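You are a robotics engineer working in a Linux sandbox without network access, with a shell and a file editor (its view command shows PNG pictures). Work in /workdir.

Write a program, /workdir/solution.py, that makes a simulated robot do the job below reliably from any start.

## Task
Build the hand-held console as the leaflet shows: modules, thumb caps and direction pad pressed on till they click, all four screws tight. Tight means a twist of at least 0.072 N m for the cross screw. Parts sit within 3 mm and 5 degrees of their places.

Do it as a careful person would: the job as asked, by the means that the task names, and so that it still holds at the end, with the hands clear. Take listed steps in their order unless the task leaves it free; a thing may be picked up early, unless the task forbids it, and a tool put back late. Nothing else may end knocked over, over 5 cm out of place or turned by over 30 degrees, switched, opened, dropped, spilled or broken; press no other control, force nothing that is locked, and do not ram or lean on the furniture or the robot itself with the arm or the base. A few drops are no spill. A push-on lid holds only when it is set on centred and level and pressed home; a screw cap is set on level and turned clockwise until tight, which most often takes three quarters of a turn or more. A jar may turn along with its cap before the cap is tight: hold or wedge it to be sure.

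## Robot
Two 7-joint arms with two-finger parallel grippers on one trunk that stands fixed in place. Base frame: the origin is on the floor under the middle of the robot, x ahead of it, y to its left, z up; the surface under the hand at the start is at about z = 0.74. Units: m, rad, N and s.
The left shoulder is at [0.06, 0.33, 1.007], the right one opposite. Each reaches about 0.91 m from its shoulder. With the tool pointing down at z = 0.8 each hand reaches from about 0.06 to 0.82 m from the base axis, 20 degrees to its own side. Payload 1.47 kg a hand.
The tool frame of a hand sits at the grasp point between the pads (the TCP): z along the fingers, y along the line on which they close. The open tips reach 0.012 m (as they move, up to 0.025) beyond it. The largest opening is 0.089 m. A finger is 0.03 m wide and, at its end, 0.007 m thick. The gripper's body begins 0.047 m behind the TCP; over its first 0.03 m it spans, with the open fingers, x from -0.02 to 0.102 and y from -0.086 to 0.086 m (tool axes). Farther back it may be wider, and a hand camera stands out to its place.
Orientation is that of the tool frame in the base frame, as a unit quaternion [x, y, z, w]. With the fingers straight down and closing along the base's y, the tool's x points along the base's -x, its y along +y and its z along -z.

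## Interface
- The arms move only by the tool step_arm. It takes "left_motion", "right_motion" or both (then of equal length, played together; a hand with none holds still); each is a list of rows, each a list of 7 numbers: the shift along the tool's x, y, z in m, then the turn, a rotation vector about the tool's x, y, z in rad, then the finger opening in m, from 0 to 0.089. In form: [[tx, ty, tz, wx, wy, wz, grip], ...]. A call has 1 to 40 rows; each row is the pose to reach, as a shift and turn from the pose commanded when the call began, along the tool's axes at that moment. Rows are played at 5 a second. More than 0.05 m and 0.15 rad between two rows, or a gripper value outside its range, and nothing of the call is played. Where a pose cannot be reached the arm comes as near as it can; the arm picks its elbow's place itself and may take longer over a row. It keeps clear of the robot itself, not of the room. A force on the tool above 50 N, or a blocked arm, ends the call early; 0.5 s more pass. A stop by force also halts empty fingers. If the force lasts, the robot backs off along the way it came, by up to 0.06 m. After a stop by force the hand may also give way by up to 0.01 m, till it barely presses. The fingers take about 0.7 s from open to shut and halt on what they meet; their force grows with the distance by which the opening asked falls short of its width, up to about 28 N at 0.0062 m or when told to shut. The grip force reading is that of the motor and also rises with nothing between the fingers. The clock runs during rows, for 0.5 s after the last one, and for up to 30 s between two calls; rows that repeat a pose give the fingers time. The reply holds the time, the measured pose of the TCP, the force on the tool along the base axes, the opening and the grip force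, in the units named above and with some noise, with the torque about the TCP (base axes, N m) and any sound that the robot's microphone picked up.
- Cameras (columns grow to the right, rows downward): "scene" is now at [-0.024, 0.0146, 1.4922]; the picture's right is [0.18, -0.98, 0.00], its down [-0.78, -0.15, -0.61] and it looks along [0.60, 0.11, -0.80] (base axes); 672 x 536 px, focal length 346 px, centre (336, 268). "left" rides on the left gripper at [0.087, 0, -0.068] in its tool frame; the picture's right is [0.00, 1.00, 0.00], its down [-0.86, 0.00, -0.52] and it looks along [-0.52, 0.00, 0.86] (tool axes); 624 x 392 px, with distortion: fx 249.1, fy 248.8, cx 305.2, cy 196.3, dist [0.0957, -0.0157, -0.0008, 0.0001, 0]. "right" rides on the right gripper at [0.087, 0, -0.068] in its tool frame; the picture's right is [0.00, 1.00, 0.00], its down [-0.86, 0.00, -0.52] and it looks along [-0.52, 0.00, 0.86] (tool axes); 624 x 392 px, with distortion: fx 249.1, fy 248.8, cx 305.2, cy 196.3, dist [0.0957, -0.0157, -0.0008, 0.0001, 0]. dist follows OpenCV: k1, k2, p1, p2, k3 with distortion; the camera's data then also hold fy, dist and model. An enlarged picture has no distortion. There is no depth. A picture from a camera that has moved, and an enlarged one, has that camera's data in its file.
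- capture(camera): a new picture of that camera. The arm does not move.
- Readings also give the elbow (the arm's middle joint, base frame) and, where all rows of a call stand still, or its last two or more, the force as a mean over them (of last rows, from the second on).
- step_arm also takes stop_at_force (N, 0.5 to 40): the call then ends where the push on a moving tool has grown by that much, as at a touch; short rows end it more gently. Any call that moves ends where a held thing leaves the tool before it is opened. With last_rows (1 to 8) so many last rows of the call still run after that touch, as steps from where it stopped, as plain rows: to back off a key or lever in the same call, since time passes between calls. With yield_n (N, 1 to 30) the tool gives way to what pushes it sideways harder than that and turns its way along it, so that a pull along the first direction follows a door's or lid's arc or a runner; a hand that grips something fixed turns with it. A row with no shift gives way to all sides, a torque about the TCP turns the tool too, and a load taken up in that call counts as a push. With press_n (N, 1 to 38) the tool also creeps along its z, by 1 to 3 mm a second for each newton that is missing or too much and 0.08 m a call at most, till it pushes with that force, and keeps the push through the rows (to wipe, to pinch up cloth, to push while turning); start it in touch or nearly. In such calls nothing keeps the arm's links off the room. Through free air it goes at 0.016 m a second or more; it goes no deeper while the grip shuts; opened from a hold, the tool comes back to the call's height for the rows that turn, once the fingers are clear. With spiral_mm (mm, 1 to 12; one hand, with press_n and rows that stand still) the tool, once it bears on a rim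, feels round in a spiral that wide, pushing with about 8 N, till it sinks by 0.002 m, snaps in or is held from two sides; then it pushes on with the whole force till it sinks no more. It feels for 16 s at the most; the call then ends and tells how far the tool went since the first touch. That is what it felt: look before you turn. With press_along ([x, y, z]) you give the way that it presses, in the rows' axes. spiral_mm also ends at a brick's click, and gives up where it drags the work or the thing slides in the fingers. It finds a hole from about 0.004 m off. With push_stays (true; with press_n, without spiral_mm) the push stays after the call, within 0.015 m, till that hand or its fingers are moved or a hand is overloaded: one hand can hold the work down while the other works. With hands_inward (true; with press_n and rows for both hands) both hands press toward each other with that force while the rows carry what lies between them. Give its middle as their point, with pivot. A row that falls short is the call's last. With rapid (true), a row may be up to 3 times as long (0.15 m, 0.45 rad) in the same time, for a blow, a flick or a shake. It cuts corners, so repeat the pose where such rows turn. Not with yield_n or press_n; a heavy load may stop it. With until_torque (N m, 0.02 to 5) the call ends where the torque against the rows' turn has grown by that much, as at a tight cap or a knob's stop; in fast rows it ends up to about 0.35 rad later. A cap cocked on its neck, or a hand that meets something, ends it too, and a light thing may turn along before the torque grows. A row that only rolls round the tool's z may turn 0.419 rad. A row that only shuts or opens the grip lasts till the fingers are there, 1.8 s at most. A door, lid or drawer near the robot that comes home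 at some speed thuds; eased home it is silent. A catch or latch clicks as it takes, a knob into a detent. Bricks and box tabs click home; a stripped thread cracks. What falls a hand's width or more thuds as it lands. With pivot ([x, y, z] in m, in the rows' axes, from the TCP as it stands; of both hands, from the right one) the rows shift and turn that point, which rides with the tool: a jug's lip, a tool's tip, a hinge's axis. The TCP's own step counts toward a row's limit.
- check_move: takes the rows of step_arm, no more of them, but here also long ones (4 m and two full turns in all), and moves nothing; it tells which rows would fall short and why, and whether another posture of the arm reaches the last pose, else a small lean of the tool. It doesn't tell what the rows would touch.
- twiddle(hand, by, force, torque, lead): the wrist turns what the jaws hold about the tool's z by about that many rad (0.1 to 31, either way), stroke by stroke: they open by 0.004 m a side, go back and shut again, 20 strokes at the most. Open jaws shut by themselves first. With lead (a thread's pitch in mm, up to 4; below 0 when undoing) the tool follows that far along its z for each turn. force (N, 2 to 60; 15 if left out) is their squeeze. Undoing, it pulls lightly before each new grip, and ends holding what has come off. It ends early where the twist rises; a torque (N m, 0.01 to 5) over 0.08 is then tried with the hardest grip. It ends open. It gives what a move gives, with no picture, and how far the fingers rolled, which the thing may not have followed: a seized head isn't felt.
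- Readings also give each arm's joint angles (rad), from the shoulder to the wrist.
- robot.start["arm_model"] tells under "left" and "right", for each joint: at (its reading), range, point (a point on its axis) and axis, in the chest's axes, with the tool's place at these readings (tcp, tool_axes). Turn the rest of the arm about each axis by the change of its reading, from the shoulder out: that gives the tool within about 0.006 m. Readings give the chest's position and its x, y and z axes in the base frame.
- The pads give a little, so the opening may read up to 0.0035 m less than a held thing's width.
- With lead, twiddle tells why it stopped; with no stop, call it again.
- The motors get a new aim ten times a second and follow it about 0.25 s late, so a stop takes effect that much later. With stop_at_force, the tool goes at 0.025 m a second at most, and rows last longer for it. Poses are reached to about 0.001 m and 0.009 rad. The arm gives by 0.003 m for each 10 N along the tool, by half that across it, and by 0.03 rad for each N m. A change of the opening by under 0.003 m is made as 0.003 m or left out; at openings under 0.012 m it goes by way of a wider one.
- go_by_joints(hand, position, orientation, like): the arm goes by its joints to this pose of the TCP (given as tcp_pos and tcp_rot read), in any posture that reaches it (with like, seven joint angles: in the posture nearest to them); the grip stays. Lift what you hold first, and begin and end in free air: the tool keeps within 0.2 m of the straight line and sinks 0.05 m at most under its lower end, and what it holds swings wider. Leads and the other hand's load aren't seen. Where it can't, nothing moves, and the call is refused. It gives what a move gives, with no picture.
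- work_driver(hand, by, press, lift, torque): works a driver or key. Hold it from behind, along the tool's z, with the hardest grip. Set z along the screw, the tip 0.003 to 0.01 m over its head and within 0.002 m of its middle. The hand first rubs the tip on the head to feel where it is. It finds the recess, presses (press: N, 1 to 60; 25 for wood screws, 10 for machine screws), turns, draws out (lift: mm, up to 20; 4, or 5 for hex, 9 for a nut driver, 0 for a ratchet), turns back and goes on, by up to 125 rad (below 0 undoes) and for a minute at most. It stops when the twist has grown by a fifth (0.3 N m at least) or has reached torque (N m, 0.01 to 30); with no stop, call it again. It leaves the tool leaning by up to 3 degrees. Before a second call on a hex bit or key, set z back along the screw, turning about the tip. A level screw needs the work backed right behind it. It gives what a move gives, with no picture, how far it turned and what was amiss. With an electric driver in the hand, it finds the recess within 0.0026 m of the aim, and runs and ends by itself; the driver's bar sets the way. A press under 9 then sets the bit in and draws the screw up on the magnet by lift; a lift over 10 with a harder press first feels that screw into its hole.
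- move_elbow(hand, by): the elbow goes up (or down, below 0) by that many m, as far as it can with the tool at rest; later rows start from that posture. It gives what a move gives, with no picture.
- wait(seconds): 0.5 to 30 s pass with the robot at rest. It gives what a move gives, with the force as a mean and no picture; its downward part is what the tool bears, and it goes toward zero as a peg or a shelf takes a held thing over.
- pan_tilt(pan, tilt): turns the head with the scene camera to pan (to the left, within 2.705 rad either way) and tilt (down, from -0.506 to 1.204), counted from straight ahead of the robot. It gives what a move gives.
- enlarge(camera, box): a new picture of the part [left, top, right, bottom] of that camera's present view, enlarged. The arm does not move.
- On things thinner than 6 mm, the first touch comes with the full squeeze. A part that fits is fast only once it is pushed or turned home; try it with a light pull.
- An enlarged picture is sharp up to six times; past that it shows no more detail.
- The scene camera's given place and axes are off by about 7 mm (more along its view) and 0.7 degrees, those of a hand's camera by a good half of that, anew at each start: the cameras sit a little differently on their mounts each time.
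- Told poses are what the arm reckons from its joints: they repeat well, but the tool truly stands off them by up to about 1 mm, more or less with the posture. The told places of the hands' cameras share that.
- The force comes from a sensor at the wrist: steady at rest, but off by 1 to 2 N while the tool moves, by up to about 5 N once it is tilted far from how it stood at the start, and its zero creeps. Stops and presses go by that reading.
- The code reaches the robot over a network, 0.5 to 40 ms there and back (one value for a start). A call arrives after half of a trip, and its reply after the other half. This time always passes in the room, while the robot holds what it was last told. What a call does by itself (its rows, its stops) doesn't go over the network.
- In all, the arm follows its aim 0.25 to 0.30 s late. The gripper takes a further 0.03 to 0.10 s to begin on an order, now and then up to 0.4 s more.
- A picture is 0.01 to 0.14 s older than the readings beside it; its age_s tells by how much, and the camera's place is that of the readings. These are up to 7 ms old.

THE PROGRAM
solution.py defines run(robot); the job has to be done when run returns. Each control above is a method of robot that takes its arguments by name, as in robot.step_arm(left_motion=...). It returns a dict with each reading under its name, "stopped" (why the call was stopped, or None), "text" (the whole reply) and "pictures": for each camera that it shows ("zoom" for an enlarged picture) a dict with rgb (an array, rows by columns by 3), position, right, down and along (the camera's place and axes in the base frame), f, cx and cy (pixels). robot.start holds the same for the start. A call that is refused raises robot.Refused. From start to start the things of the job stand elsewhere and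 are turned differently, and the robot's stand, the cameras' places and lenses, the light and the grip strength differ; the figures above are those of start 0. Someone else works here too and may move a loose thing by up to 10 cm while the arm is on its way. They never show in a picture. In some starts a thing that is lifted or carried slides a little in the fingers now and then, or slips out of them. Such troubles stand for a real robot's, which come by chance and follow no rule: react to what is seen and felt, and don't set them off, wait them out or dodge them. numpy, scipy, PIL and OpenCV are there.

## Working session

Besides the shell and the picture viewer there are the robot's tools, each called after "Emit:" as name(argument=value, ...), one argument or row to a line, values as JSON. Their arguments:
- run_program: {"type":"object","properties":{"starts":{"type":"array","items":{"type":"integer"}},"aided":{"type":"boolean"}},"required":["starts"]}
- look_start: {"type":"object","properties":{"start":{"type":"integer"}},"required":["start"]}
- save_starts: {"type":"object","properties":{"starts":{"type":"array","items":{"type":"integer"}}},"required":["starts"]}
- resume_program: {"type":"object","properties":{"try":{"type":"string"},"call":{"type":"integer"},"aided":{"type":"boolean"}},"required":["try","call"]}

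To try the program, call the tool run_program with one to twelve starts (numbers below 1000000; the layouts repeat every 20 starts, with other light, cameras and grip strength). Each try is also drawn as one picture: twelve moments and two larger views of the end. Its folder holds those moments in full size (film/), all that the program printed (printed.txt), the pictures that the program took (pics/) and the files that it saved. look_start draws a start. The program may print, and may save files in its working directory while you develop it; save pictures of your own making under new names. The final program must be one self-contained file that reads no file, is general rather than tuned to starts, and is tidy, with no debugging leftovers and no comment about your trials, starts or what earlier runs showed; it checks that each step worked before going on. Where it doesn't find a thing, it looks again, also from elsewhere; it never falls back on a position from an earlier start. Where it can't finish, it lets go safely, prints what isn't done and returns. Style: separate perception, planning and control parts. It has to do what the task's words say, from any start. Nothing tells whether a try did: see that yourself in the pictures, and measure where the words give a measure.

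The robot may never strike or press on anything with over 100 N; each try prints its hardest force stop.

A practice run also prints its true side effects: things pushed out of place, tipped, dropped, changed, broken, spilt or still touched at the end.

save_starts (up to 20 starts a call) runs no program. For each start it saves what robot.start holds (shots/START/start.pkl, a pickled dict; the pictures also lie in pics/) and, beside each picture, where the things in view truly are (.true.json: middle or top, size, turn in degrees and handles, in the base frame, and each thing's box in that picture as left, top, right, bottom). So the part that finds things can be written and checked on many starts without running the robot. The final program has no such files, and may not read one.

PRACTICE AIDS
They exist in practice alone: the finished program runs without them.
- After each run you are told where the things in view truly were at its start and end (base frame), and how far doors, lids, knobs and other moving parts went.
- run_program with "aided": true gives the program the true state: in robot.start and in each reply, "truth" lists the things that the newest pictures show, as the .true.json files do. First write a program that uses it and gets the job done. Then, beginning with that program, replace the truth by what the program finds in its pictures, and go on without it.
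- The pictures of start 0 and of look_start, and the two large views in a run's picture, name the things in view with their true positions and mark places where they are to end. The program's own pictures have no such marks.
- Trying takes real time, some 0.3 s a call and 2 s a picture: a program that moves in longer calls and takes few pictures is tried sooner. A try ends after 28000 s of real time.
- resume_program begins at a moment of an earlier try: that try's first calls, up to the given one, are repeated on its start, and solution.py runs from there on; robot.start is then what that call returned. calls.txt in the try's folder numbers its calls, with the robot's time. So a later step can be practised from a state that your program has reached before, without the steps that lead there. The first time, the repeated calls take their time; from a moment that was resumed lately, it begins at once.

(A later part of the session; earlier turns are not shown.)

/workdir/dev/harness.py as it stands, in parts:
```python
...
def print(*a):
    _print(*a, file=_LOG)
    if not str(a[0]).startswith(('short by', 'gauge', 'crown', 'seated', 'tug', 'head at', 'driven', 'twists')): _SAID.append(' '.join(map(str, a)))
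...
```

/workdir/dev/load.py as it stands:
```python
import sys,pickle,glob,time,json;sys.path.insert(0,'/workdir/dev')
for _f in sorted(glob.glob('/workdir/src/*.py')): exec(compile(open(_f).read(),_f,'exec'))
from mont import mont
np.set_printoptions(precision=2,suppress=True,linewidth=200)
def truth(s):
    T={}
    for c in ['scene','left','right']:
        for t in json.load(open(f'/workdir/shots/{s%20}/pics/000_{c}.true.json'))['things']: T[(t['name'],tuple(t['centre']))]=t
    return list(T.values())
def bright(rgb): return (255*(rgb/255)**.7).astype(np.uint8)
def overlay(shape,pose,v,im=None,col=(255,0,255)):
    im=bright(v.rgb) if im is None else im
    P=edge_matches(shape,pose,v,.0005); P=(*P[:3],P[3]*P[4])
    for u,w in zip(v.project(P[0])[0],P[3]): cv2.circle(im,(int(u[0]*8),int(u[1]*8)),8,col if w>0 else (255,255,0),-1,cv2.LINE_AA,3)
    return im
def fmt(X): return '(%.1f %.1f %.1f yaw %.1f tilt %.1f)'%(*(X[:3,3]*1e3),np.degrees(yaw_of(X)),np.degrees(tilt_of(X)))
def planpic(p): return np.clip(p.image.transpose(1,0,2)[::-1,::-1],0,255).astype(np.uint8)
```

```bash
cd /workdir; sed -n '365,560p' src/e_planning.py
```

```text
    SPEAKER: [Grip(0, 0, 1.5, 0, 28, edge=-9 * np.sign(lean), lean=lean) for lean in LEANS],
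    BATTERY: two_ways(1.5, 36, 60, leans=LEANS),
    BOARD: [grip for yaw in (QUARTER, QUARTER - 0.7, QUARTER + 0.7)
            for grip in either_way(86, -16, 15, yaw, 28.6, leans=LEANS, edge=4)]
    + [grip for x, y in SCREEN_POSTS for yaw in (0, QUARTER)
       for grip in either_way(x, y, 10.5, yaw, 9, leans=LEANS, risk=1.0)],
    AMPLIFIER: two_ways(1.5, 34, 24, leans=LEANS),
    PROCESSOR: two_ways(1.5, 40, 40, leans=LEANS),
    SCREEN: either_way(0, 0, 1, 0, 58, leans=LEANS, edge=13),
    FRONT: either_way(0, -39, 12, 0, 32, 16, leans=LEANS) + either_way(0, 43, 12, 0, 24, 16, leans=LEANS),
    PAD: [Grip(0, 0, 6, 0, 27, edge=-9 * np.sign(lean), lean=lean) for lean in LEANS],
    CAP: [Grip(0, 0, 6, 0, 19, edge=-9 * np.sign(lean), lean=lean) for lean in LEANS],
    LYING_SCREW: screw_grips(LEANS + (0.8, -0.8), (0, np.pi), (0, 0.45, -0.45, 0.85, -0.85)) + END_TO_END,
    LYING_DRIVER: BY_THE_NECK + BY_THE_SHAFT,
}
PLATE = 42 * MM
BUTTON_TOPS = [np.array((x, y, 32)) * MM for x, y in BUTTONS]
FROM_BEHIND = shift(z=74.5 * MM) @ turn_x(np.pi)
HANDLE_WIDTH = 32 * MM


def tip_of(load):
    """The held screwdriver's tip in the tool frame."""
    return apply(load.hold @ LYING_DRIVER.own, (0, 0, DRIVER_TIP))


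class Console:
    """Where the console stands and what has been fitted so far."""

    def __init__(self):
        self.pose = None
        self.fitted = []

    def blockers(self, but=None):
        return [(shape.solids, self.pose @ seat) for shape, seat in self.fitted if shape is not but]

    def seat_of(self, part):
        return next(seat for shape, seat in self.fitted if shape is part)

    def pose_of(self, part):
        return self.pose @ self.seat_of(part)

    def gap(self, points):
        """How far the points are from the console and from all that stands out of it."""
        outline = np.array([box(0, 0, 0.24, 0.11, 0, 0.051)])
        return np.inf if self.pose is None else float(clearances(points, outline, self.pose).min())

    def beneath(self, pose, margin=0.0):
        """Whether the console stands under this place, or within the margin of it."""
        return self.gap([(*pose[:2, 3], BENCH + 0.025)]) < margin

    def clearances(self, points):
        """How far each point is from the fitted parts."""
        if self.gap(points) > 0.01:
            return np.full(len(points), 0.01)
        return np.min([np.full(len(points), 0.01)] + [clearances(points, *blocker) for blocker in self.blockers()], axis=0)

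    def hides(self, part, pose, eye):
        """The share of a loose part that the console hides from the eye."""
        if not self.beneath(pose, 0.07):
            return 0.0
        points = apply(pose, part.walls[::len(part.walls) // 40 | 1]) + 2 * MM * UP
        return float(np.any([hidden(points, eye, *blocker) for blocker in self.blockers()], axis=0).mean())

    def admits(self, part, pose, play):
        """Whether a loose part can lie at this pose: not sunk into the bench or the console, and not a fitted look-alike."""
        points, middle = apply(pose, part.walls[::len(part.walls) // 90 | 1]), apply(pose, part.middle)
        taken = [apply(self.pose @ seat, spot) for shape, seat in self.fitted
                 for spot in [shape.middle] * (shape is part.body) + BUTTON_TOPS * (shape is BOARD and part is SCREW)]
        return (all(np.linalg.norm(spot - middle) > 0.008 for spot in taken) and points[:, 2].min() > BENCH - 3 * MM - play
                and np.mean(self.clearances(points) < -play) < 0.15)

    def leaves_be(self, part, pose):
        """Whether a part at this pose lies as it was laid out: level, and on the bench or on its trestles."""
        return near_level(part, pose) and pose[2, 3] < BENCH + part.rests.max() + 5 * MM and not self.beneath(pose)

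    def remove(self, step):
        self.fitted = [(shape, seat) for shape, seat in self.fitted if not np.allclose(seat, step.seat)]

    def top_shell(self):
        return FRONT if any(shape is FRONT for shape, _ in self.fitted) else BACK

    def correct(self, part, seen_at):
        self.pose = seen_at @ inverse(self.seat_of(part))


class Way:
    """A way to move a part: by which hand and grip, from which of its like poses, to where and at what cost."""

    def __init__(self, cost=np.inf, hand=None, grip=None, start=None, goal=None):
        self.cost, self.hand, self.grip, self.start, self.goal = cost, hand, grip, start, goal


def cheapest(ways):
    return min(ways, key=lambda way: way.cost, default=Way())


class Planner:
    """Chooses hands, grips and places to look from."""

    def __init__(self, hands, room, console):
        self.hands, self.room, self.console = hands, room, console
        self.failed_grasps = []

    def viewpoint(self, point, distance, hands):
        """A hand and a pose from which its camera looks down on the point."""
        ways = []
        for hand in hands:
            outward = np.arctan2(*(point - hand.arm.shoulder)[1::-1])
            far = 3 * np.linalg.norm(point - hand.arm.shoulder) + 0.2 * hand.parked + 2 * (hand.load is None)
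            for turn, slant in itertools.product((0, -0.7, 0.7, -1.5, 1.5, 3), (0, -0.3, 0.3, -0.6)):
                pose = hand.raised(looking_at(point, distance, outward + turn, slant))
                if self.room.admits(pose, WIDE_OPEN):
                    ways.append(Way(hand.arm.strain(pose) + far + 2 * abs(slant) + 0.05 * abs(turn), hand, goal=pose))
                    if ways[-1].cost < far + 0.25:
                        break
        return cheapest(ways)

    def calibration_poses(self, hand, pose):
        """Poses from which the hand's camera sees a shell from many sides."""
        poses = [hand.raised(looking_at(apply(pose, (x, 0, 0)), distance, yaw, slant))
                 for x, distance, slant in ((0, 0.2, 0), (0.04, 0.21, 0.37), (-0.04, 0.21, 0.37), (0, 0.24, -0.35))
                 for yaw in np.radians([0, 45, -45, 90, -90, 135, -135, 180])]
        poses = [p for p in poses if self.room.admits(p, WIDE_OPEN) and hand.arm.strain(p) < 1.5]
        return sorted(spread_out(poses, 7), key=lambda p: hand.arm.solve(p)[6]) if poses else []

    def first_within_reach(self, hand, poses):
        """The first of the poses that the hand can take over the things on the bench, or else the last."""
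        poses = [hand.raised(pose) for pose in poses]
        return next((p for p in poses if self.room.admits(p, hand.opening) and hand.arm.strain(p) < 3), poses[-1])

    def tool_cost(self, hand, tool, grip):
        crowding = max(self.room.crowding(tool, grip.opening), 0.006 - self.console.gap(apply(tool, BODY)))
        cost = np.inf if crowding > 0.008 else hand.arm.strain(tool)
        return cost if np.isinf(cost) else 600 * crowding + max(cost, hand.arm.strain(shift(z=0.07) @ tool))

    def cramp(self, tool, opening):
        """The cost of fingers that come too near to the parts of the console."""
        return 1000 * max(0.0, 2 * MM - self.console.clearances(apply(tool, finger_points(opening)) + 1.5 * MM * UP).min())

    def odd_grips(self, shape, pose):
        """For each approach to a fallen part, the best grips for which the fingers find room."""
        def free(grip):
            tool = pose @ grip.tool
            fingers = apply(tool, finger_points(grip.opening))
            floor = BENCH + (7.5 * MM if self.console.gap(fingers) < -2 * MM else 0.5 * MM)
            return (fingers[:, 2].min() > floor and self.room.admits(tool, grip.opening)
                    and self.console.clearances(np.r_[fingers, fingers - 0.02 * tool[:3, 2]]).min() > 1 * MM)
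        grips = []
        for axes in approaches(shape, pose, self.console.pose[:3, :2].T if self.console.beneath(pose, 0.04) else []):
            local = inverse(pose) @ axes
            ways = [(local @ shift(*place) @ shift(z=-finger_reach(width)), width, width + play, bite, cost + risk)
                    for cost, place, width, bite in pinches(apply(inverse(local), shape.walls))
                    for play, risk in ((0.012, 0), (0.006, 0.4))]
            least = np.inf
            for headroom in (OVER_PARTS, OVER_BARE):
                ranked = sorted((OddGrip(shape, *way, headroom) for way in ways), key=lambda grip: grip.cost)
                grip = next(filter(free, (grip for grip in ranked if grip.cost < least - 0.3)), None)
                if grip is None:
                    break
                grips.append(grip)
                least = grip.cost
        return sorted(grips, key=lambda grip: grip.cost)

    def pick_cost(self, hand, shape, pose, grip, clutter):
        tool = pose @ grip.tool
        lowest = apply(tool, finger_points(grip.opening))[:, 2].min() - BENCH
        cost = np.inf if lowest < -5 * MM else self.tool_cost(hand, tool, grip) + grip.cost
        if np.isfinite(cost):
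            cost += self.cramp(tool, grip.opening) + 6 * self.console.hides(shape, pose, (shift(z=0.025) @ tool @ CAMERA)[:3, 3])
        if clutter is not None and lowest < 0.02:
            cost += 200 * max(0.0, clutter.share(apply(pose, grip.footprint())) - 0.004)
        tried = [apart(tool, failed) < 0.015 and abs(tool[:3, 1] @ failed[:3, 1]) > 0.9 for failed in self.failed_grasps]
        return cost + 2 * sum(tried)

    def seat_cost(self, hand, seat, grip):
        return self.tool_cost(hand, seat @ grip.tool, grip) + self.cramp(seat @ grip.tool, grip.width + RELEASE)

    def bench_cost(self, hand, place, grip):
        return self.tool_cost(hand, place @ grip.rest @ grip.tool, grip)

    def choose(self, found, goals, grips, cost_there, hands=None):
        """The cheapest way from where the part lies to one of the goals, which come with a cost each."""
        ways = []
        for hand, grip in itertools.product(hands or self.hands, grips):
            starts = [found.pose] if isinstance(grip, OddGrip) else equivalents(found.shape, found.pose)
            here = cheapest(Way(self.pick_cost(hand, found.shape, pose, grip, found.clutter), start=pose) for pose in starts)
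            if here.cost < cheapest(ways).cost:
                there = cheapest(Way(cost + cost_there(hand, goal, grip), goal=goal) for cost, goal in goals)
                ways.append(Way(here.cost + there.cost + 0.1 * hand.parked, hand, grip, here.start, there.goal))
        return cheapest(ways)

    def to_seat(self, step, found):
        seats = [(0, self.console.pose @ seat) for seat in step.seats()]
        return self.choose(found, seats, step.grips, self.seat_cost) if near_level(found.shape, found.pose) else Way()
```

```bash
cd /workdir; for r in runs/073_start1{20,19}; do echo $r; grep -hE "^(driven|setback|head at|twists|TASK 1[3-7])" $r/log.txt | sed -n '/TASK 13/,$p' | cut -c1-130 | awk '{printf "%s | ", $0} END {print ""}' | cut -c1-2600; done; ./ev 073_start116 200 150 | sed -n '/TASK 12/,/CHECKPOINT 12/p'; ./ev 073_start117 300 150 | sed -n '/TASK 9/,/CHECKPOINT 12/p' | head -70
```

```text
runs/073_start120
TASK 13 tighten a screw | head at 6.6 | driven False 6.1 [  0.06  -0.02 179.12] | setback: the screw is not driven home | head at 4.4 | driven False 5.6 [ -0.45   0.32 182.34] | setback: the screw is not driven home | head at 3.2 | twists [  0.    37.41  59.44  60.18  69.88  89.43 109.66 130.01 147.93] | driven True 1.1 [ -1.02   0.45 186.39] | TASK 14 tighten a screw | head at 6.7 | driven False 7.2 [ -1.4    0.26 185.48] | setback: the screw is not driven home | head at 5.9 | driven False 7.1 [ -2.12  -0.1  188.26] | setback: the screw is not driven home | head at 3.0 | twists [  0.    25.88  68.39  76.53  90.28  89.59 119.46 128.68] | driven True 0.9 [ -2.58  -0.13 191.83] | TASK 15 tighten a screw | head at 7.2 | driven False 9.0 [ -2.78  -0.21 191.24] | setback: the screw is not driven home | head at 2.5 | twists [  0.    17.26  47.99  78.86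  98.42 111.11 129.31] | driven True 0.6 [ -2.7   -0.64 197.82] | TASK 16 tighten a screw | head at 6.4 | driven False 3.5 [ -4.54  -0.63 197.87] | setback: the screw is not driven home | head at 3.9 | twists [  0.    13.14  86.54  85.89 104.58 128.83 128.74] | driven True 0.4 [ -6.47  -0.44 199.94] | TASK 17 put the screwdriver back | 
runs/073_start119
TASK 13 tighten a screw | setback: the fingers did not close on the screwdriver | setback: the screwdriver slipped out of the fingers | head at 7.4 | twists [  0.    19.33  59.74  79.8   99.61  99.96 119.95 129.82] | driven True 1.0 [ -0.5    0.05 180.16] | TASK 14 tighten a screw | head at 7.1 | driven False 9.3 [ -3.25   0.53 180.48] | setback: the screw is not driven home | head at 4.3 | driven False 3.8 [ -1.76   0.19 182.62] | setback: the screw is not driven home | head at 2.9 | twists [  0.    -2.12  -1.16  90.17 101.1  108.48 100.9  130.28 149.27] | driven True 0.6 [ -3.75  -0.24 185.91] | TASK 15 tighten a screw | head at 6.8 | twists [  0.    33.62  85.7   75.68  99.29 109.97 130.91] | driven True 0.8 [ -4.18  -0.4  183.75] | TASK 16 tighten a screw | head at 6.8 | twists [  0.   -24.84  -1.47  49.25  77.09  88.38 109.66 109.58 127.31 161.79] | driven True 1.5 [ -5.23  -0.36 182.43] | TASK 17 put the screwdriver back | 
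912:TASK 12 fit the screw
917:> find_on_bench screw [853s]
937: best_turn screw [799] (798.7 -346.8 739.2 yaw 7.2 tilt 0.0) q0.76 s34 rating 0.76
938:> to_seat way inf 
939:> look_over_bench [863s]
946:> to_relay way 9.32 right w9 gcost 2.90 to (392.0 -36.0 740.0 yaw 180.0 tilt 0.0)
963:setback: the fingers did not close on the screw
983:> look_over_bench [907s]
990:> find_on_bench screw [917s]
998: best_turn screw [856] (790.2 -341.2 739.3 yaw -1.0 tilt 0.0) q0.65 s29 rating 0.65
999:> to_seat way inf 
1000:> look_over_bench [922s]
1007:> to_relay way 10.09 right w9 gcost 3.30 to (392.0 -36.0 740.0 yaw 180.0 tilt 0.0)
1025:setback: the fingers did not close on the screw
1045: best_turn screw [897] (787.1 -339.1 739.7 yaw 7.1 tilt 0.0) q0.55 s24 rating 0.55
1046:> to_seat way inf 
1047:> look_over_bench [965s]
1054:> to_relay way 11.87 right w9 gcost 3.30 to (392.0 -36.0 740.0 yaw 180.0 tilt 0.0)
1072:setback: the fingers did not close on the screw
1092: best_turn screw [938] (786.4 -342.1 739.5 yaw -170.7 tilt 0.0) q0.46 s21 rating 0.46
1093:> look_over_bench [1006s]
1100:> find_on_bench screw [1016s]
1114:> look_over_bench [1023s]
1132:> look_over_bench [1042s]
1159:> look_over_bench [1062s]
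1184: best_turn screw [1048] (545.4 -6.0 739.6 yaw 55.8 tilt 0.0) q0.95 s42 rating 0.95
1185:> to_seat way 1.29 left w9 gcost 0.00 to (358.8 188.0 787.1 yaw -137.0 tilt 71.2)
1238:CHECKPOINT 12 call 1095
693:TASK 9 fit the screw
698:> look_over_bench [745s]
705:> find_on_bench screw [754s]
713: best_turn screw [617] (451.3 -109.3 739.4 yaw -24.6 tilt 0.0) q0.94 s42 rating 0.94
714:> to_seat way 1.38 left w9 gcost 0.00 to (305.5 145.9 787.2 yaw -148.1 tilt 71.2)
772:CHECKPOINT 9 call 669
773:TASK 10 fit the screw
778:> find_on_bench screw [801s]
790: best_turn screw [679] (509.3 -187.1 739.9 yaw 153.8 tilt 0.0) q1.11 s49 rating 1.11
791:> to_seat way 0.88 right w9 gcost 0.00 to (401.9 -68.5 787.9 yaw 148.9 tilt 71.2)
843:CHECKPOINT 10 call 725
844:TASK 11 fit the screw
849:> find_on_bench screw [845s]
857: best_turn screw [731] (486.1 -281.4 739.6 yaw -26.4 tilt 0.0) q1.01 s45 rating 1.01
858:> to_seat way 1.09 right w9 gcost 0.00 to (312.2 -70.3 785.4 yaw 151.6 tilt 72.2)
912:CHECKPOINT 11 call 779
913:TASK 12 fit the screw
918:> find_on_bench screw [886s]
930: best_turn screw [789] (574.1 -238.3 738.7 yaw -60.1 tilt 0.0) q0.91 s40 rating 0.91
931:> to_seat way 14.93 right w9 gcost 0.00 to (399.4 153.4 787.3 yaw 151.5 tilt 71.7)
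932:> look_over_bench [894s]
939:> to_relay way 1.13 right w9 gcost 0.00 to (496.0 -52.0 740.0 yaw 120.0 tilt 0.0)
966:setback: the screw slipped out of the fingers
986: best_turn screw [835] (497.1 -55.6 738.8 yaw -104.8 tilt 0.0) q0.55 s24 rating 0.55
987:> to_seat way 0.57 right w9 gcost 0.00 to (398.8 153.3 785.9 yaw 150.6 tilt 71.1)
997:setback: the screw is no longer where it was
1015: best_turn screw [854] (497.1 -56.1 738.3 yaw -102.4 tilt 0.0) q0.59 s26 rating 0.59
1016:> to_seat way 0.57 right w9 gcost 0.00 to (399.0 153.3 785.8 yaw 150.7 tilt 71.1)
1026:setback: the screw is no longer where it was
1044: best_turn screw [873] (497.2 -56.0 738.5 yaw -102.2 tilt 0.0) q0.49 s22 rating 0.49
1045:> look_over_bench [971s]
1053:> find_on_bench screw [980s]
1062: best_turn screw [894] (497.2 -55.7 738.9 yaw -102.9 tilt 0.0) q0.54 s24 rating 0.54
1071:> look_over_bench [991s]
1086: best_turn screw [923] (496.5 -50.5 739.8 yaw 124.9 tilt 0.0) q0.42 s19 rating 0.42
1091: best_turn screw [928] (771.8 -328.3 738.7 yaw 4.1 tilt 0.0) q0.55 s24 rating 0.55
1096:> look_over_bench [1014s]
1111: best_turn screw [950] (497.1 -55.8 738.4 yaw -104.0 tilt 0.0) q0.59 s26 rating 0.59
1112:> to_seat way 0.57 right w9 gcost 0.00 to (399.0 153.2 785.8 yaw 150.7 tilt 71.1)
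1122:setback: the screw is no longer where it was
1140: best_turn screw [969] (497.1 -55.9 738.7 yaw -101.5 tilt 0.0) q0.59 s26 rating 0.59
1141:> to_seat way 0.56 right w9 gcost 0.00 to (398.8 153.0 786.0 yaw 150.9 tilt 71.2)
1151:setback: the screw is no longer where it was
1169: best_turn screw [988] (496.7 -55.8 738.8 yaw -104.0 tilt 0.0) q0.52 s23 rating 0.52
1170:> look_over_bench [1055s]
1178:> find_on_bench screw [1065s]
1187: best_turn screw [1009] (497.0 -55.8 738.4 yaw -103.5 tilt 0.0) q0.53 s23 rating 0.53
1196:> look_over_bench [1077s]
1214: best_turn screw [1041] (497.2 -55.7 738.6 yaw -103.2 tilt 0.0) q0.51 s23 rating 0.51
1223:> look_over_bench [1099s]
1237: best_turn screw [1067] (771.7 -328.1 738.9 yaw 0.9 tilt 0.0) q0.56 s25 rating 0.56
1238:> to_seat way inf 
1239:> look_over_bench [1114s]
1246:> to_relay way 4.23 right w13 gcost 2.50 to (528.0 4.0 740.0 yaw 120.0 tilt 0.0)
1265:setback: the fingers did not close on the screw
1285: best_turn screw [1109] (768.4 -328.3 738.9 yaw -1.7 tilt 0.0) q0.54 s24 rating 0.54
1286:> look_over_bench [1157s]
1293:> find_on_bench screw [1166s]
1302: best_turn screw [1129] (497.0 -55.7 738.7 yaw -105.5 tilt 0.0) q0.52 s23 rating 0.52
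1303:> look_over_bench [1171s]
1324: best_turn screw [1155] (768.4 -327.5 738.8 yaw 0.1 tilt 0.0) q0.53 s23 rating 0.53
1329: best_turn screw [1160] (497.8 -55.4 738.9 yaw -61.1 tilt 0.0) q0.51 s23 rating 0.51
1330:> look_over_bench [1197s]
1345: best_turn screw [1178] (769.0 -327.2 738.6 yaw 177.5 tilt 0.0) q0.54 s24 rating 0.54
1350: best_turn screw [1183] (497.1 -55.8 738.4 yaw -104.0 tilt 0.0) q0.52 s23 rating 0.52
1351:> look_over_bench [1215s]
1384: best_turn screw [1222] (769.2 -326.9 738.7 yaw 178.1 tilt 0.0) q0.54 s24 rating 0.54
1389: RT screw [1224..] (768.1 -319.0 743.1 yaw 90.8 tilt 87.5) q0.39 s137 rating 0.37
1395: RT screw [1233..] (767.9 -319.2 743.6 yaw 89.3 tilt 88.6) q0.35 s61 rating 0.34
1400:> find_fallen screw [1266s]
```

```bash
cd /workdir; python3 dev/fv.py 073_start116 799 856 1048; cp pics/m.png pics/a.png; python3 dev/fv.py 073_start117 835 854 928 1067; python3 - <<'EOF'
from PIL import Image
a=Image.open('/workdir/pics/a.png'); b=Image.open('/workdir/pics/m.png'); print(a.size,b.size)
w=max(a.width,b.width); m=Image.new('RGB',(w,a.height+b.height)); m.paste(a,(0,0)); m.paste(b,(0,a.height)); m.thumbnail((1300,1300)); m.save('/workdir/pics/m.png')
EOF
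./ev 073_start117 400 150 | sed -n '/^1400:/,/CHECKPOINT 12/p' | head -30
```

```text
(1248, 776) (1248, 776)
1400:> find_fallen screw [1266s]
1412: RT screw [1245..] (654.4 -207.9 742.9 yaw 27.5 tilt 96.6) q0.26 s95 rating 0.26
1423: RT screw [1258..] (829.3 -45.3 753.2 yaw -113.0 tilt 150.2) q0.40 s124 rating 0.40
1429: RT screw [1267..] (827.2 -46.5 751.6 yaw -54.4 tilt 163.0) q0.32 s70 rating 0.32
1451: RT screw [1287..] (825.9 42.9 756.9 yaw 79.9 tilt 143.0) q0.42 s174 rating 0.42
1457: RT screw [1296..] (822.1 43.7 753.1 yaw 163.7 tilt 86.9) q0.37 s70 rating 0.37
1471: RT screw [1309..] (569.3 592.3 747.4 yaw 95.9 tilt 109.0) q0.51 s165 rating 0.51
1477: RT screw [1318..] (569.1 592.8 748.8 yaw 102.4 tilt 99.9) q0.49 s81 rating 0.49
1487: RT screw [1327..] (576.4 592.1 751.7 yaw 88.2 tilt 106.8) q0.50 s82 rating 0.50
1504: RT screw [1342..] (864.8 -248.4 788.9 yaw 54.4 tilt 151.3) q0.09 s35 rating 0.03
1515: RT screw [1356..] (391.1 -47.3 783.8 yaw -88.0 tilt 121.1) q0.42 s52 rating 0.42
1521: RT screw [1365..] (389.4 -49.2 788.5 yaw 134.5 tilt 140.9) q0.30 s65 rating 0.28
1528: RT screw [1371..] (389.8 -43.4 783.8 yaw -163.3 tilt 169.1) q0.32 s68 rating 0.32
1539: RT screw [1381..] (394.0 63.4 780.6 yaw -12.6 tilt 165.7) q0.21 s39 rating 0.20
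1551: RT screw [1395..] (384.2 -41.6 784.0 yaw 91.4 tilt 87.8) q0.37 s108 rating 0.37
1558: RT screw [1405..] (387.6 -49.1 785.8 yaw 138.6 tilt 152.3) q0.30 s66 rating 0.25
1576: RT screw [1422..] (406.1 157.6 784.0 yaw 92.6 tilt 86.7) q0.35 s54 rating 0.31
1587: RT screw [1435..] (386.6 -4.2 780.5 yaw 86.7 tilt 93.9) q0.37 s116 rating 0.37
1594: RT screw [1445..] (385.7 -2.5 777.1 yaw -171.7 tilt 152.6) q0.39 s74 rating 0.39
1603: RT screw [1453..] (338.3 83.9 779.9 yaw 92.2 tilt 86.9) q0.45 s63 rating 0.45
1615: RT screw [1463..] (400.7 153.0 780.7 yaw 174.0 tilt 163.7) q0.28 s59 rating 0.28
1625: RT screw [1475..] (370.9 128.3 785.0 yaw -13.7 tilt 93.1) q0.31 s89 rating 0.31
1631: RT screw [1484..] (383.3 131.9 785.9 yaw -129.7 tilt 106.8) q0.32 s49 rating 0.30
1633:setback: no screw is to be seen
1654: best_turn screw [1504] (768.5 -325.8 739.0 yaw -8.5 tilt 0.0) q0.54 s24 rating 0.54
1655:> look_over_bench [1649s]
1662:> find_on_bench screw [1658s]
1673: best_turn screw [1527] (494.2 -49.3 740.2 yaw -105.0 tilt 0.0) q0.57 s25 rating 0.57
1674:> to_seat way 0.67 right w9 gcost 0.00 to (397.4 153.2 787.6 yaw 151.6 tilt 71.3)
1707:setback: the screw does not sit in the fingers as it should
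```

View /workdir/pics/m.png

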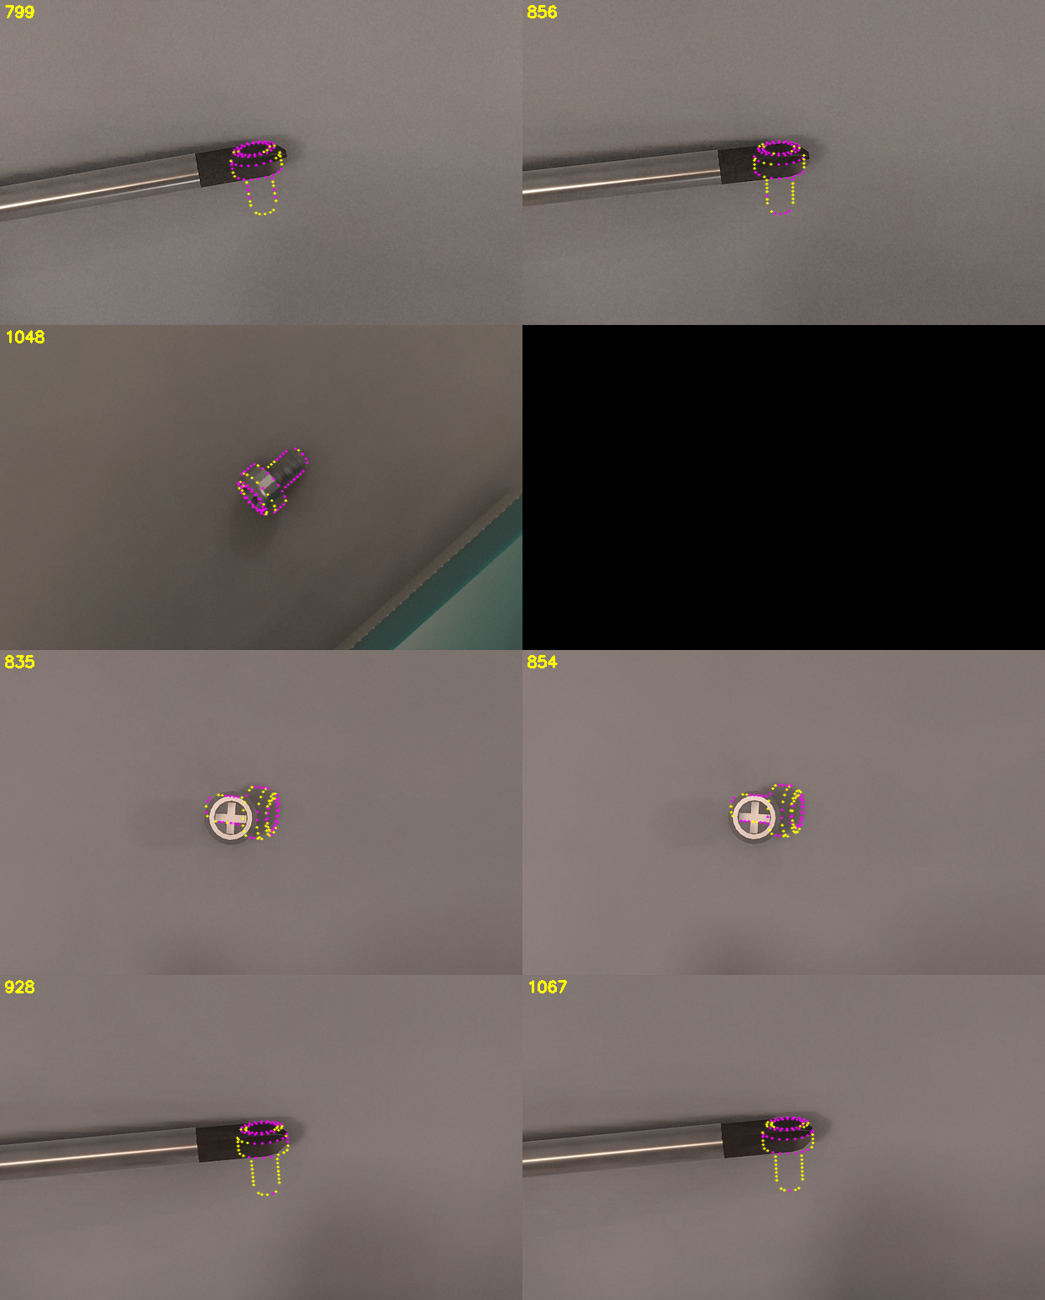

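```bash
cd /workdir; grep -h "best_turn screw " runs/05[789]_*/log.txt runs/06*/log.txt runs/07*/log.txt | grep -o "rating [0-9.]*" | awk '{b=int($2*20)/20; h[b]++} END {for (k in h) print k, h[k]}' | sort -n | tr '\n' ';'; echo; grep -H "best_turn screw " runs/05[789]_*/log.txt runs/06*/log.txt runs/07*/log.txt | awk '{for(i=1;i<=NF;i++) if ($i=="rating") r=$(i+1); if (r>=0.6 && r<0.8) print}' | cut -c6-120; sed -n '1,100p' src/d_survey.py
```

```text
0.3 1;0.35 8;0.4 3;0.45 3;0.5 18;0.55 9;0.6 5;0.65 1;0.7 1;0.75 9;0.8 27;0.85 35;0.9 54;0.95 37;1 26;1.05 20;1.1 8;1.15 2;
058_start36/log.txt:    best_turn screw [806] (634.5 -200.5 740.1 yaw 50.3 tilt 0.0) q0.75 s33 rating 0.75 moved [ 
058_start36/log.txt:    best_turn screw [932, 927, 928, 930, 931] (367.0 197.5 780.6 yaw 56.3 tilt 0.0) q0.61 s78 r
058_start36/log.txt:    best_turn screw [977, 972, 973, 975, 976] (366.8 197.5 781.1 yaw 56.6 tilt 0.0) q0.60 s77 r
058_start36/log.txt:    best_turn screw [1020, 1015, 1016, 1018, 1019] (366.6 196.9 782.9 yaw 56.4 tilt 0.0) q0.62 
058_start36/log.txt:    best_turn screw [1065, 1060, 1061, 1063, 1064] (366.8 197.6 781.1 yaw 56.4 tilt 0.0) q0.63 
058_start36/log.txt:    best_turn screw [1117, 1112, 1113, 1115, 1116] (366.9 197.6 781.2 yaw 57.0 tilt 0.0) q0.63 
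059_start58/log.txt:    best_turn screw [813] (591.2 151.8 738.6 yaw -28.2 tilt 0.0) q0.79 s35 rating 0.79 moved [ 
067_start53/log.txt:    best_turn screw [806] (591.1 -241.0 738.7 yaw -156.2 tilt 0.0) q0.79 s35 rating 0.79 moved 
071_start100/log.txt:    best_turn screw [503] (468.0 -33.7 738.8 yaw 50.8 tilt 0.0) q0.79 s35 rating 0.79 moved [-
071_start102/log.txt:    best_turn screw [723] (605.3 -317.7 739.5 yaw 35.4 tilt 0.0) q0.76 s34 rating 0.76 moved [
071_start103/log.txt:    best_turn screw [609] (577.1 0.5 740.0 yaw 21.6 tilt 0.0) q0.79 s35 rating 0.79 moved [  0
071_start111/log.txt:    best_turn screw [663] (741.3 -61.6 740.2 yaw -67.1 tilt 0.0) q0.70 s31 rating 0.70 moved [
073_start114/log.txt:    best_turn screw [900] (635.7 -221.1 739.0 yaw -53.6 tilt 0.0) q0.77 s34 rating 0.77 moved 
073_start116/log.txt:    best_turn screw [799] (798.7 -346.8 739.2 yaw 7.2 tilt 0.0) q0.76 s34 rating 0.76 moved [-
073_start116/log.txt:    best_turn screw [856] (790.2 -341.2 739.3 yaw -1.0 tilt 0.0) q0.65 s29 rating 0.65 moved [
073_start120/log.txt:    best_turn screw [759] (604.3 -67.0 740.9 yaw -108.3 tilt 0.0) q0.76 s34 rating 0.76 moved 

# ======================================================================== perception: finding things

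BENCH_LOW, BENCH_HIGH = (0.18, -0.56), (0.98, 0.74)
STEEL_CLARITY = 0.7
LEVEL, TILTED, ASKEW = 0.01, 0.06, 0.25
STEEL_BACKED = (SPEAKER, BATTERY, SCREW)
BANDS = {BATTERY: -26 * MM, LYING_DRIVER: 12 * MM}


def tinted(colours, tint):
    """Which colours, given as shares of the bench's colour, go with a part's tint."""
    red, green, blue = np.moveaxis(colours, -1, 0)
    brightest, dimmest = colours.max(axis=-1), colours.min(axis=-1)
    grey = brightest < 1.22 * dimmest
    return {
        "pale": grey & (blue < 0.985 * green) & (green > 0.8),
        "green": (green > 1.18 * red) & (green > 1.08 * blue),
        "teal": (green > 1.18 * red) & (blue > 1.18 * red) & (green > 0.9 * blue),
        "blue": (blue > 1.2 * red) & (blue > 1.12 * green),
        "red": (red > 1.3 * green) & (green < 1.16 * blue),
        "orange": (red > 1.2 * green) & (green > 1.08 * blue),
        "yellow": (red > 1.25 * blue) & (green > 1.2 * blue) & (red < 1.25 * green),
        "dark": (brightest < 1.3 * dimmest) & (green < 0.86),
        "metal": grey,
    }[tint]


def tint_share(shape, pose, views, bench_colours):
    """The share of the part's top, or of its coloured band, that shows the colour expected of it."""
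    steps = np.linspace(-0.42, 0.42, 9)
    spots = np.array([(x, y, 0) for x in steps for y in steps]) * shape.size
    if shape in BANDS:
        spots[:, 0] = BANDS[shape] + 0.005 * spots[:, 0] / shape.size[0]
    x, y, hx, hy, _, top, is_round = shape.solids.T
    away = np.abs(spots[:, None, :2] - np.c_[x, y])
    over = np.where(is_round > 0, np.linalg.norm(away, axis=2) < 0.9 * hx, (away < np.c_[hx, hy]).all(axis=2))
    spots[:, 2] = (over * top).max(axis=1)
    shares, tint = [], "metal" if shape in STEEL_BACKED and pose[2, 2] < 0.2 else shape.tint
    for view, bench in zip(views, bench_colours):
        pixels = view.project(apply(pose, spots[over.any(axis=1)]))[0]
        pixels = pixels[view.inside(pixels) & ~view.masked(pixels)]
        if len(pixels):
            shares.append(tinted(view.sample(pixels[:, None])[:, 0] / bench, tint))
    return float(np.concatenate(shares).mean()) if shares else 0.0


def enclosed(mask):
    """The mask with its holes filled."""
    outlines, _ = cv2.findContours(mask.astype(np.uint8), cv2.RETR_EXTERNAL, cv2.CHAIN_APPROX_SIMPLE)
    return cv2.drawContours(np.zeros(mask.shape, np.uint8), outlines, -1, 1, cv2.FILLED) > 0


def bench_colour(view):
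    """The commonest colour among the plain, nearly grey parts of a picture."""
    pixels = view.image[::6, ::6].reshape(-1, 3)
    grey = pixels[(pixels.max(axis=1) < 1.25 * pixels.min(axis=1)) & (pixels[:, 1] > 0.75 * np.median(pixels[:, 1]))]
    return np.median(grey if len(grey) else pixels, axis=0)


def rate(shape, result, views):
    """How much a fit looks like the part, from 0 to 1."""
    colour = tint_share(shape, result.pose, views, [bench_colour(view) for view in views])
    return result.quality * float(np.clip(0.3 + colour / 0.5, 0, 1))


def yaws_for(shape, step):
    if shape.period == 0:
        return np.zeros(1)
    return np.linspace(0, shape.period, int(np.ceil(shape.period * shape.radius / (1.5 * step))), endpoint=False)


def leaning_of(shape):
    """How far from level the part may have been laid out."""
    return ASKEW if shape is BOARD else LEVEL


def near_level(shape, pose):
    return tilt_of(pose) < (0.4 if shape is BOARD else TILTED)


def recognise(shape, views, low, high, bases, step):
    """Fits of the part with its middle between two corners, each with its rating, the best first."""
    if shape is LYING_SCREW:
        rated = [entry for base in bases for entry in recognise_screw(views, low, high, base)]
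    else:
        tilts = [np.eye(4)] + [shift(z=-0.004) @ turn_x(side * 0.28) for side in (-1, 1) if shape is BOARD]
        places = [entry for base in bases for entry in search(shape, views, low, high, base, step, yaws_for(shape, step))]
        fits = [settle_fit(shape, place @ tilt, views, 2 * step, leaning_of(shape))
                for _, place in sorted(places, key=lambda entry: -entry[0])[:12] for tilt in tilts]
        rated = [(rate(shape, result, views), result) for result in fits]
    return sorted(rated, key=lambda entry: -entry[0])


def spots(plan, allowed, count):
    """Places of a screw's size that are full of detail and plain all round, each with a mark, the best first."""
    detail = np.linalg.norm(plan.image - cv2.GaussianBlur(plan.image, (0, 0), 0.5 * MM / plan.step + 1.1), axis=2)
    busy = np.clip((detail - 3 * np.median(detail[plan.valid])) / 6, 0, 1)
    inner, smooth = (cv2.GaussianBlur(busy, (0, 0), spread * MM / plan.step) for spread in (2.5, 1.5))
    radius = 10 * MM / plan.step + 1.7
```

```bash
cd /workdir; sed -n '285,403p' src/d_survey.py; cat dev/off.py | head -50
```

```text
class Clutter:
    """What lies round a part, from close pictures: sharp edges and colours that are not its own."""

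    def __init__(self, views, shape, pose, height):
        reach = shape.radius + 0.03
        self.plan = plan = Plan(views, pose[:2, 3] - reach, pose[:2, 3] + reach, height + 0.004, 0.5 * MM)
        detail = np.linalg.norm(plan.image - cv2.GaussianBlur(plan.image, (0, 0), 1.5), axis=2)
        colours = plan.image / np.median([bench_colour(view) for view in views], axis=0)
        seen = cv2.erode(plan.valid.astype(np.uint8), disc(9)) > 0
        busy = (detail > max(5.0, 4.5 * np.median(detail[seen]))) | (colours.max(axis=2) > 1.3 * colours.min(axis=2))
        busy &= seen & ~plan.covered_by(shape, pose, 2.5 * MM)
        self.busy = cv2.morphologyEx(busy.astype(np.uint8), cv2.MORPH_CLOSE, disc(9))

    def share(self, points):
        return float(self.busy[self.plan.cells(points)].mean())


class Found:
    """A loose part where it was seen, with what lies round it."""

    def __init__(self, shape, pose, clutter=None):
        self.shape, self.pose, self.clutter = shape, pose, clutter


class Survey:
    """The bench from above: where it is bare, where the leaflet stands and where parts may lie."""

    def __init__(self, views, height, low=BENCH_LOW, high=BENCH_HIGH, step=1.2 * MM):
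        self.views, self.height = views, height
        self.plan = plan = Plan(views, low, high, height + 0.004, step)
        xx, yy, _ = plan.tensor()
        edge = np.sqrt(xx + yy)
        colours = plan.image / np.median([bench_colour(view) for view in views], axis=0)
        odd = (colours.max(axis=2) > 1.2 * colours.min(axis=2)) | (colours[..., 1] < 0.66)
        busy = (edge > max(3.2, 5 * np.median(edge[plan.valid]))) | odd | ~plan.valid
        busy = cv2.morphologyEx(busy.astype(np.uint8), cv2.MORPH_CLOSE, disc(0.009 / step))
        _, labels, stats, _ = cv2.connectedComponentsWithStats(1 - busy, connectivity=4)
        self.bare = labels == 1 + np.argmax(stats[1:, cv2.CC_STAT_AREA]) if len(stats) > 1 else labels < 0
        self.colours = colours
        self.spare = self.room()

    def leaflet(self):
        found = search(LEAFLET, self.views, (0.68, -0.25), (0.96, 0.4), self.height, 2 * MM,
                       np.radians(np.arange(-4, 4.1, 0.5)), 1)
        return found[0][1] if found and found[0][0] > 0.25 else None

    def front_edge(self):
        middle = np.abs(self.plan.points[:, 0, 1]) < 0.2
        return float(self.plan.points[0, np.argmax(self.bare[middle].mean(axis=0) > 0.5), 0])

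    def covered_by(self, shape, pose, margin):
        return self.plan.covered_by(shape, pose, margin)

    def apartness(self, shape, pose):
        """The share of bare bench in a band round the part."""
        band = self.covered_by(shape, pose, 11 * MM) & ~self.covered_by(shape, pose, 6 * MM)
        return float(self.bare[band].mean()) if band.any() else 0.0

    def room(self, without=(), with_parts=(), margin=6 * MM):
        """For each cell the distance to the nearest thing, leaving some parts out and adding others."""
        bare = self.bare.copy()
        for shape, pose in without:
            bare |= self.covered_by(shape, pose, margin)
        for shape, pose in with_parts:
            bare &= ~self.covered_by(shape, pose, 0)
        return cv2.distanceTransform(bare.astype(np.uint8), cv2.DIST_L2, 5) * self.plan.step

    def newcomers(self, shape, room):
        """Places where something of about the part's size lies on what was bare bench, by an earlier map of the room."""
        fresh = (~self.bare & self.plan.valid & (room > 4 * MM)).astype(np.uint8)
        _, _, stats, middles = cv2.connectedComponentsWithStats(cv2.morphologyEx(fresh, cv2.MORPH_OPEN, disc(5)))
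        misfit = np.abs(np.log(stats[1:, cv2.CC_STAT_AREA] * self.plan.step ** 2 / np.prod(shape.size[:2])))
        return [flat(*(self.plan.low + self.plan.step * middles[1 + k]), self.height, 0)
                for k in np.argsort(misfit) if misfit[k] < 1.8]

    def windows(self, shape, allowed):
        """Boxes in which the part's middle may lie."""
        step = self.plan.step
        narrow = shape.size[:2].min()
        filled = cv2.erode((~self.bare & self.plan.valid).astype(np.uint8), disc(0.55 * narrow / step)) > 0
        tint = (tinted(self.colours, shape.tint) & ~self.bare).astype(np.float32)
        around = int(2 * shape.radius * (1 if shape in BANDS else 0.5) / step) | 1
        share = cv2.blur(tint, (around, around))
        likely = filled & allowed & (share > (0.02 if shape in BANDS else 0.12))
        if shape is SCREEN:
            likely &= ~enclosed(tinted(self.colours, FRONT.tint))
        if shape is LYING_DRIVER:
            likely = allowed & (cv2.morphologyEx(tint, cv2.MORPH_OPEN, disc(0.013 / step)) > 0)
        _, _, stats, _ = cv2.connectedComponentsWithStats(likely.astype(np.uint8))
        boxes = [(self.plan.low + step * (s[:2] - 5), self.plan.low + step * (s[:2] + s[2:4] + 5)) for s in stats[1:]]
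        return [b for b in boxes if np.prod(b[1] - b[0]) < max(0.012, 12 * shape.size[0] * shape.size[1])]

    def specks(self, allowed):
        """Small grey spots full of edges, as a screw is, the likeliest first."""
        step = self.plan.step
        coloured = (self.colours.max(axis=2) > 1.25 * self.colours.min(axis=2)) & self.plan.valid
        dark = cv2.blur(self.colours[..., 1], (7, 7)) < 0.74
        grey = cv2.dilate((coloured | dark).astype(np.uint8), disc(0.009 / step)) == 0
        return [(mark, flat(*point[:2], self.height, 0)) for mark, point in spots(self.plan, allowed & grey, 8)]

    def candidates(self, shape, allowed):
        """Poses at which the part seems to lie, each with its rating, the best first."""
        if shape is LYING_SCREW:
            return self.specks(allowed)
        step = float(np.clip(shape.radius / 45, 0.8 * MM, 2.5 * MM))
        rated = []
        for low, high in self.windows(shape, allowed):
            views = [view for view in self.views if view.inside(view.project(
                np.array([(x, y, self.height) for x in np.linspace(low[0], high[0], 3) + [-shape.radius, 0, shape.radius]
                          for y in np.linspace(low[1], high[1], 3) + [-shape.radius, 0, shape.radius]]))[0]).any()]
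            if views:
                rated += recognise(shape, views, low, high, self.height + shape.rests, step)
        kept = []
        for rating, result in sorted(rated, key=lambda entry: -entry[0]):
            if rating > 0.25 and all(apart(result.pose, pose) > 0.4 * shape.size[:2].min() for _, pose in kept):
                kept.append((rating * min(1.0, 0.55 + 0.6 * self.apartness(shape, result.pose)), result.pose))
        return sorted(kept, key=lambda entry: -entry[0])

# offline: shop = load_shop('058_start38', 3)
import sys; ARG=sys.argv[1:]; sys.argv=['x']; exec(open('/workdir/dev/fv.py').read())
def load_shop(run,k):
    class U(pickle.Unpickler):
        def persistent_load(s,p):
            return None if p[0]=='robot' else SHAPES[p[1]] if p[0]=='shape' else globals()[p[1]] if p[0]=='class' else Survey([View(x,*p[2:]) for x in p[1]],BENCH)
    shop=U(open(glob.glob(f'/workdir/runs/{run}*/ck_{k}.pkl')[0],'rb')).load()[1]; shop.lookout.room.survey=shop.lookout.survey
    return shop
```

```bash
cd /workdir; sed -n '100,163p' src/d_survey.py; cat dev/fv.py; grep -n "^SCREW\b\|^SCREW =\|LYING_SCREW =\|SCREW_TIP" -A3 src/b_models.py | head -30
```

```text
    radius = 10 * MM / plan.step + 1.7
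    ring = [np.roll(smooth, np.round(radius * np.array([np.sin(a), np.cos(a)])).astype(int), (0, 1))
            for a in np.arange(20) * np.pi / 10]
    in_sight = cv2.distanceTransform(np.pad(plan.valid, 1).astype(np.uint8), cv2.DIST_L2, 3)[1:-1, 1:-1] > radius + 1
    mark = (inner - 0.6 * np.sort(ring, axis=0)[-2] - np.mean(ring, axis=0)) * allowed * in_sight
    peaks = (mark == cv2.dilate(mark, np.ones((int(0.012 / plan.step),) * 2, np.uint8))) & (mark > 0.1)
    return [(float(mark[peaks][k]), plan.points[peaks][k]) for k in np.argsort(-mark[peaks])[:count]]


def recognise_screw(views, low, high, base):
    """Rated fits of a screw. Steel has the bench's colour, so it is first picked out as a small busy spot."""
    plan = Plan(views, low - 0.014, high + 0.014, base + 4 * MM, 0.3 * MM)
    rated = []
    for mark, point in spots(plan, True, 2) if plan.valid.any() else []:
        starts = search(LYING_SCREW, views, point[:2] - 4.5 * MM, point[:2] + 4.5 * MM, base, 0.2 * MM,
                        np.arange(48) * np.pi / 24, 4)
        fits = [settle_fit(LYING_SCREW, start, views, 0.5 * MM) for _, start in starts]
        rated += [(rate(LYING_SCREW, result, views) * min(1.0, mark / 0.35) ** 2, result) for result in fits]
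    return rated


def alike(shape, a, b):
    """Whether two poses of a part are much the same."""
    turn = a[:3, 2] @ b[:3, 2] if shape.period == 0 else (np.trace(a[:3, :3].T @ b[:3, :3]) - 1) / 2
    return turn > 0.94 and np.linalg.norm(apply(a, shape.middle) - apply(b, shape.middle)) < 0.35 * shape.radius


def look_alikes(shape, pose):
    """The turns about its own z at which the part's outline is nearly the same."""
    count = 1 if shape.period < 6 else 4 if shape is PROCESSOR else 2
    return [pose @ turn_z(2 * np.pi * k / count) for k in range(count)]


def recognise_tumbled(shape, looks, low, high, layers, admits, blockers):
    """Rated fits, the best first, of a part that may lie any way up in a pose that the scene `admits`.

    Its lowest point is in one of the layers, each a floor and a height over it.
    """
    def ranked(starts):
        fits = [settle_fit(shape, start, views, 0.75 * step, ASKEW, blockers) for start in starts]
        return [(rate(shape, result, views) * min(1.0, 2 * result.weakest / (result.quality + 1e-6)), result)
                for result in fits if admits(shape, result.pose, 2 * MM)]

    def best_first(rated):
        return sorted(rated, key=lambda entry: -entry[0] * np.sqrt(entry[1].support))
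    views, small = sum(looks, []), shape.radius < 0.04
    step = shape.radius / (14 if small else 30)
    rated = []
    for floor, height in layers:
        places = Plan(views, low, high, floor + height / 3, step)
        if shape not in STEEL_BACKED and shape not in BANDS:
            tint = tinted(places.image / np.median([bench_colour(view) for view in views], axis=0), shape.tint)
            places.valid &= cv2.blur(tint.astype(np.float32), (int(shape.radius / step),) * 2) > 0.15
        starts = []
        for pose in search_tumbled(shape, looks, places, floor, height, np.pi if small else 0.55) if places.valid.any() else []:
            if len(starts) < 24 and not any(alike(shape, pose, start) for start in starts) and admits(shape, pose, 3 * step):
                starts.append(pose)
        rated += ranked(starts)
    sides = [np.eye(4)] + [shift(*shape.middle) @ turn_x(np.pi) @ shift(*-shape.middle)] * small
    rated += ranked(twin for _, result in best_first(rated)[:3] for side in sides
                    for twin in look_alikes(shape, result.pose @ side))
    rocks = [shift(*shape.middle) @ turn(angle) @ shift(*-shape.middle) for turn in (turn_x, turn_y) for angle in (-0.2, 0.2)]
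    return best_first(rated + ranked(result.pose @ rock for _, result in best_first(rated)[:2 * small] for rock in rocks))

exec(open('/workdir/dev/load.py').read())
from PIL import Image
import os
SHAPES = {s.name + ('*' if s in (SCREW, DRIVER, BLADE) else ''): s for s in list(globals().values()) if isinstance(s, Shape)}
def load_fits(run):
    run=glob.glob(f'/workdir/runs/{run}*')[0]
    F=pickle.load(open(run+'/fits.pkl','rb'));files=sorted(glob.glob(run+'/pics/*.png'))
    index={}
    for f in files:
        j=json.load(open(f[:-4]+'.json'))
        j=j.get('camera',j) if isinstance(j.get('camera'),dict) else j
        index.setdefault((tuple(np.round(j['position'],4)),round(j['cx'],1),round(j['cy'],1)),[]).append(f)
    def views(entry):
        out=[]
        for n,p,m,c in entry[4]:
            fs=index[(tuple(np.round(p['position'],4)),round(p['cx'],1),round(p['cy'],1))]
            v=View(dict(p,rgb=np.array(Image.open(fs[-1]).convert('RGB'))),m,c);v.n=n;out.append(v)
        return out
    return F,views
def last_with(F,n): return [e for e in F if any(v[0]==n for v in e[4])]
if __name__=='__main__' and len(sys.argv)>2:
    F,views=load_fits(sys.argv[1]);ims=[]
    for n in map(int,sys.argv[2:]):
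        E=last_with(F,n);v=[v for v in views(E[-1]) if v.n==n][0];im=None
        for k,(name,e) in enumerate({e[1]:e for e in E}.items()):
            sh,X=SHAPES[name],e[2]
            if isinstance(sh,Lying): sh,X=sh.body,X@sh.own
            im=overlay(sh,X,v,im,[(255,0,255),(0,255,0),(0,128,255)][k%3])
        cv2.putText(im,str(n),(5,20),0,.6,(255,255,0),2);ims.append(im)
    mont(ims,'/workdir/pics/m.png',2 if len(ims)<5 else 3,1 if len(ims)<5 else .8)
289:SCREW_TIP, SCREW_TOP = -9.5 * MM, 2.5 * MM
290:SCREW = Turned(
291-    "screw", (9, 9, 12),
292-    outline_circle(0, 0, 8.9, -1.5, OUTWARD, least=20) + outline_circle(0, 0, 8.9, 1.1, OUTWARD, least=20)
293-    + outline_circle(0, 0, 7.35, 2.5, weight=0.5, least=20) + outline_circle(0, 0, 5.7, 2.5, weight=0.5, least=20)
--
298:LYING_SCREW = Lying(SCREW, shift(z=4.74 * MM) @ turn_y(np.radians(71.3)), (20, 9, 9), [box(-3.5, 0, 13, 9, 0, 9)],
299-                    "metal")
300-
301-DRIVER_TIP = -103.3 * MM
```

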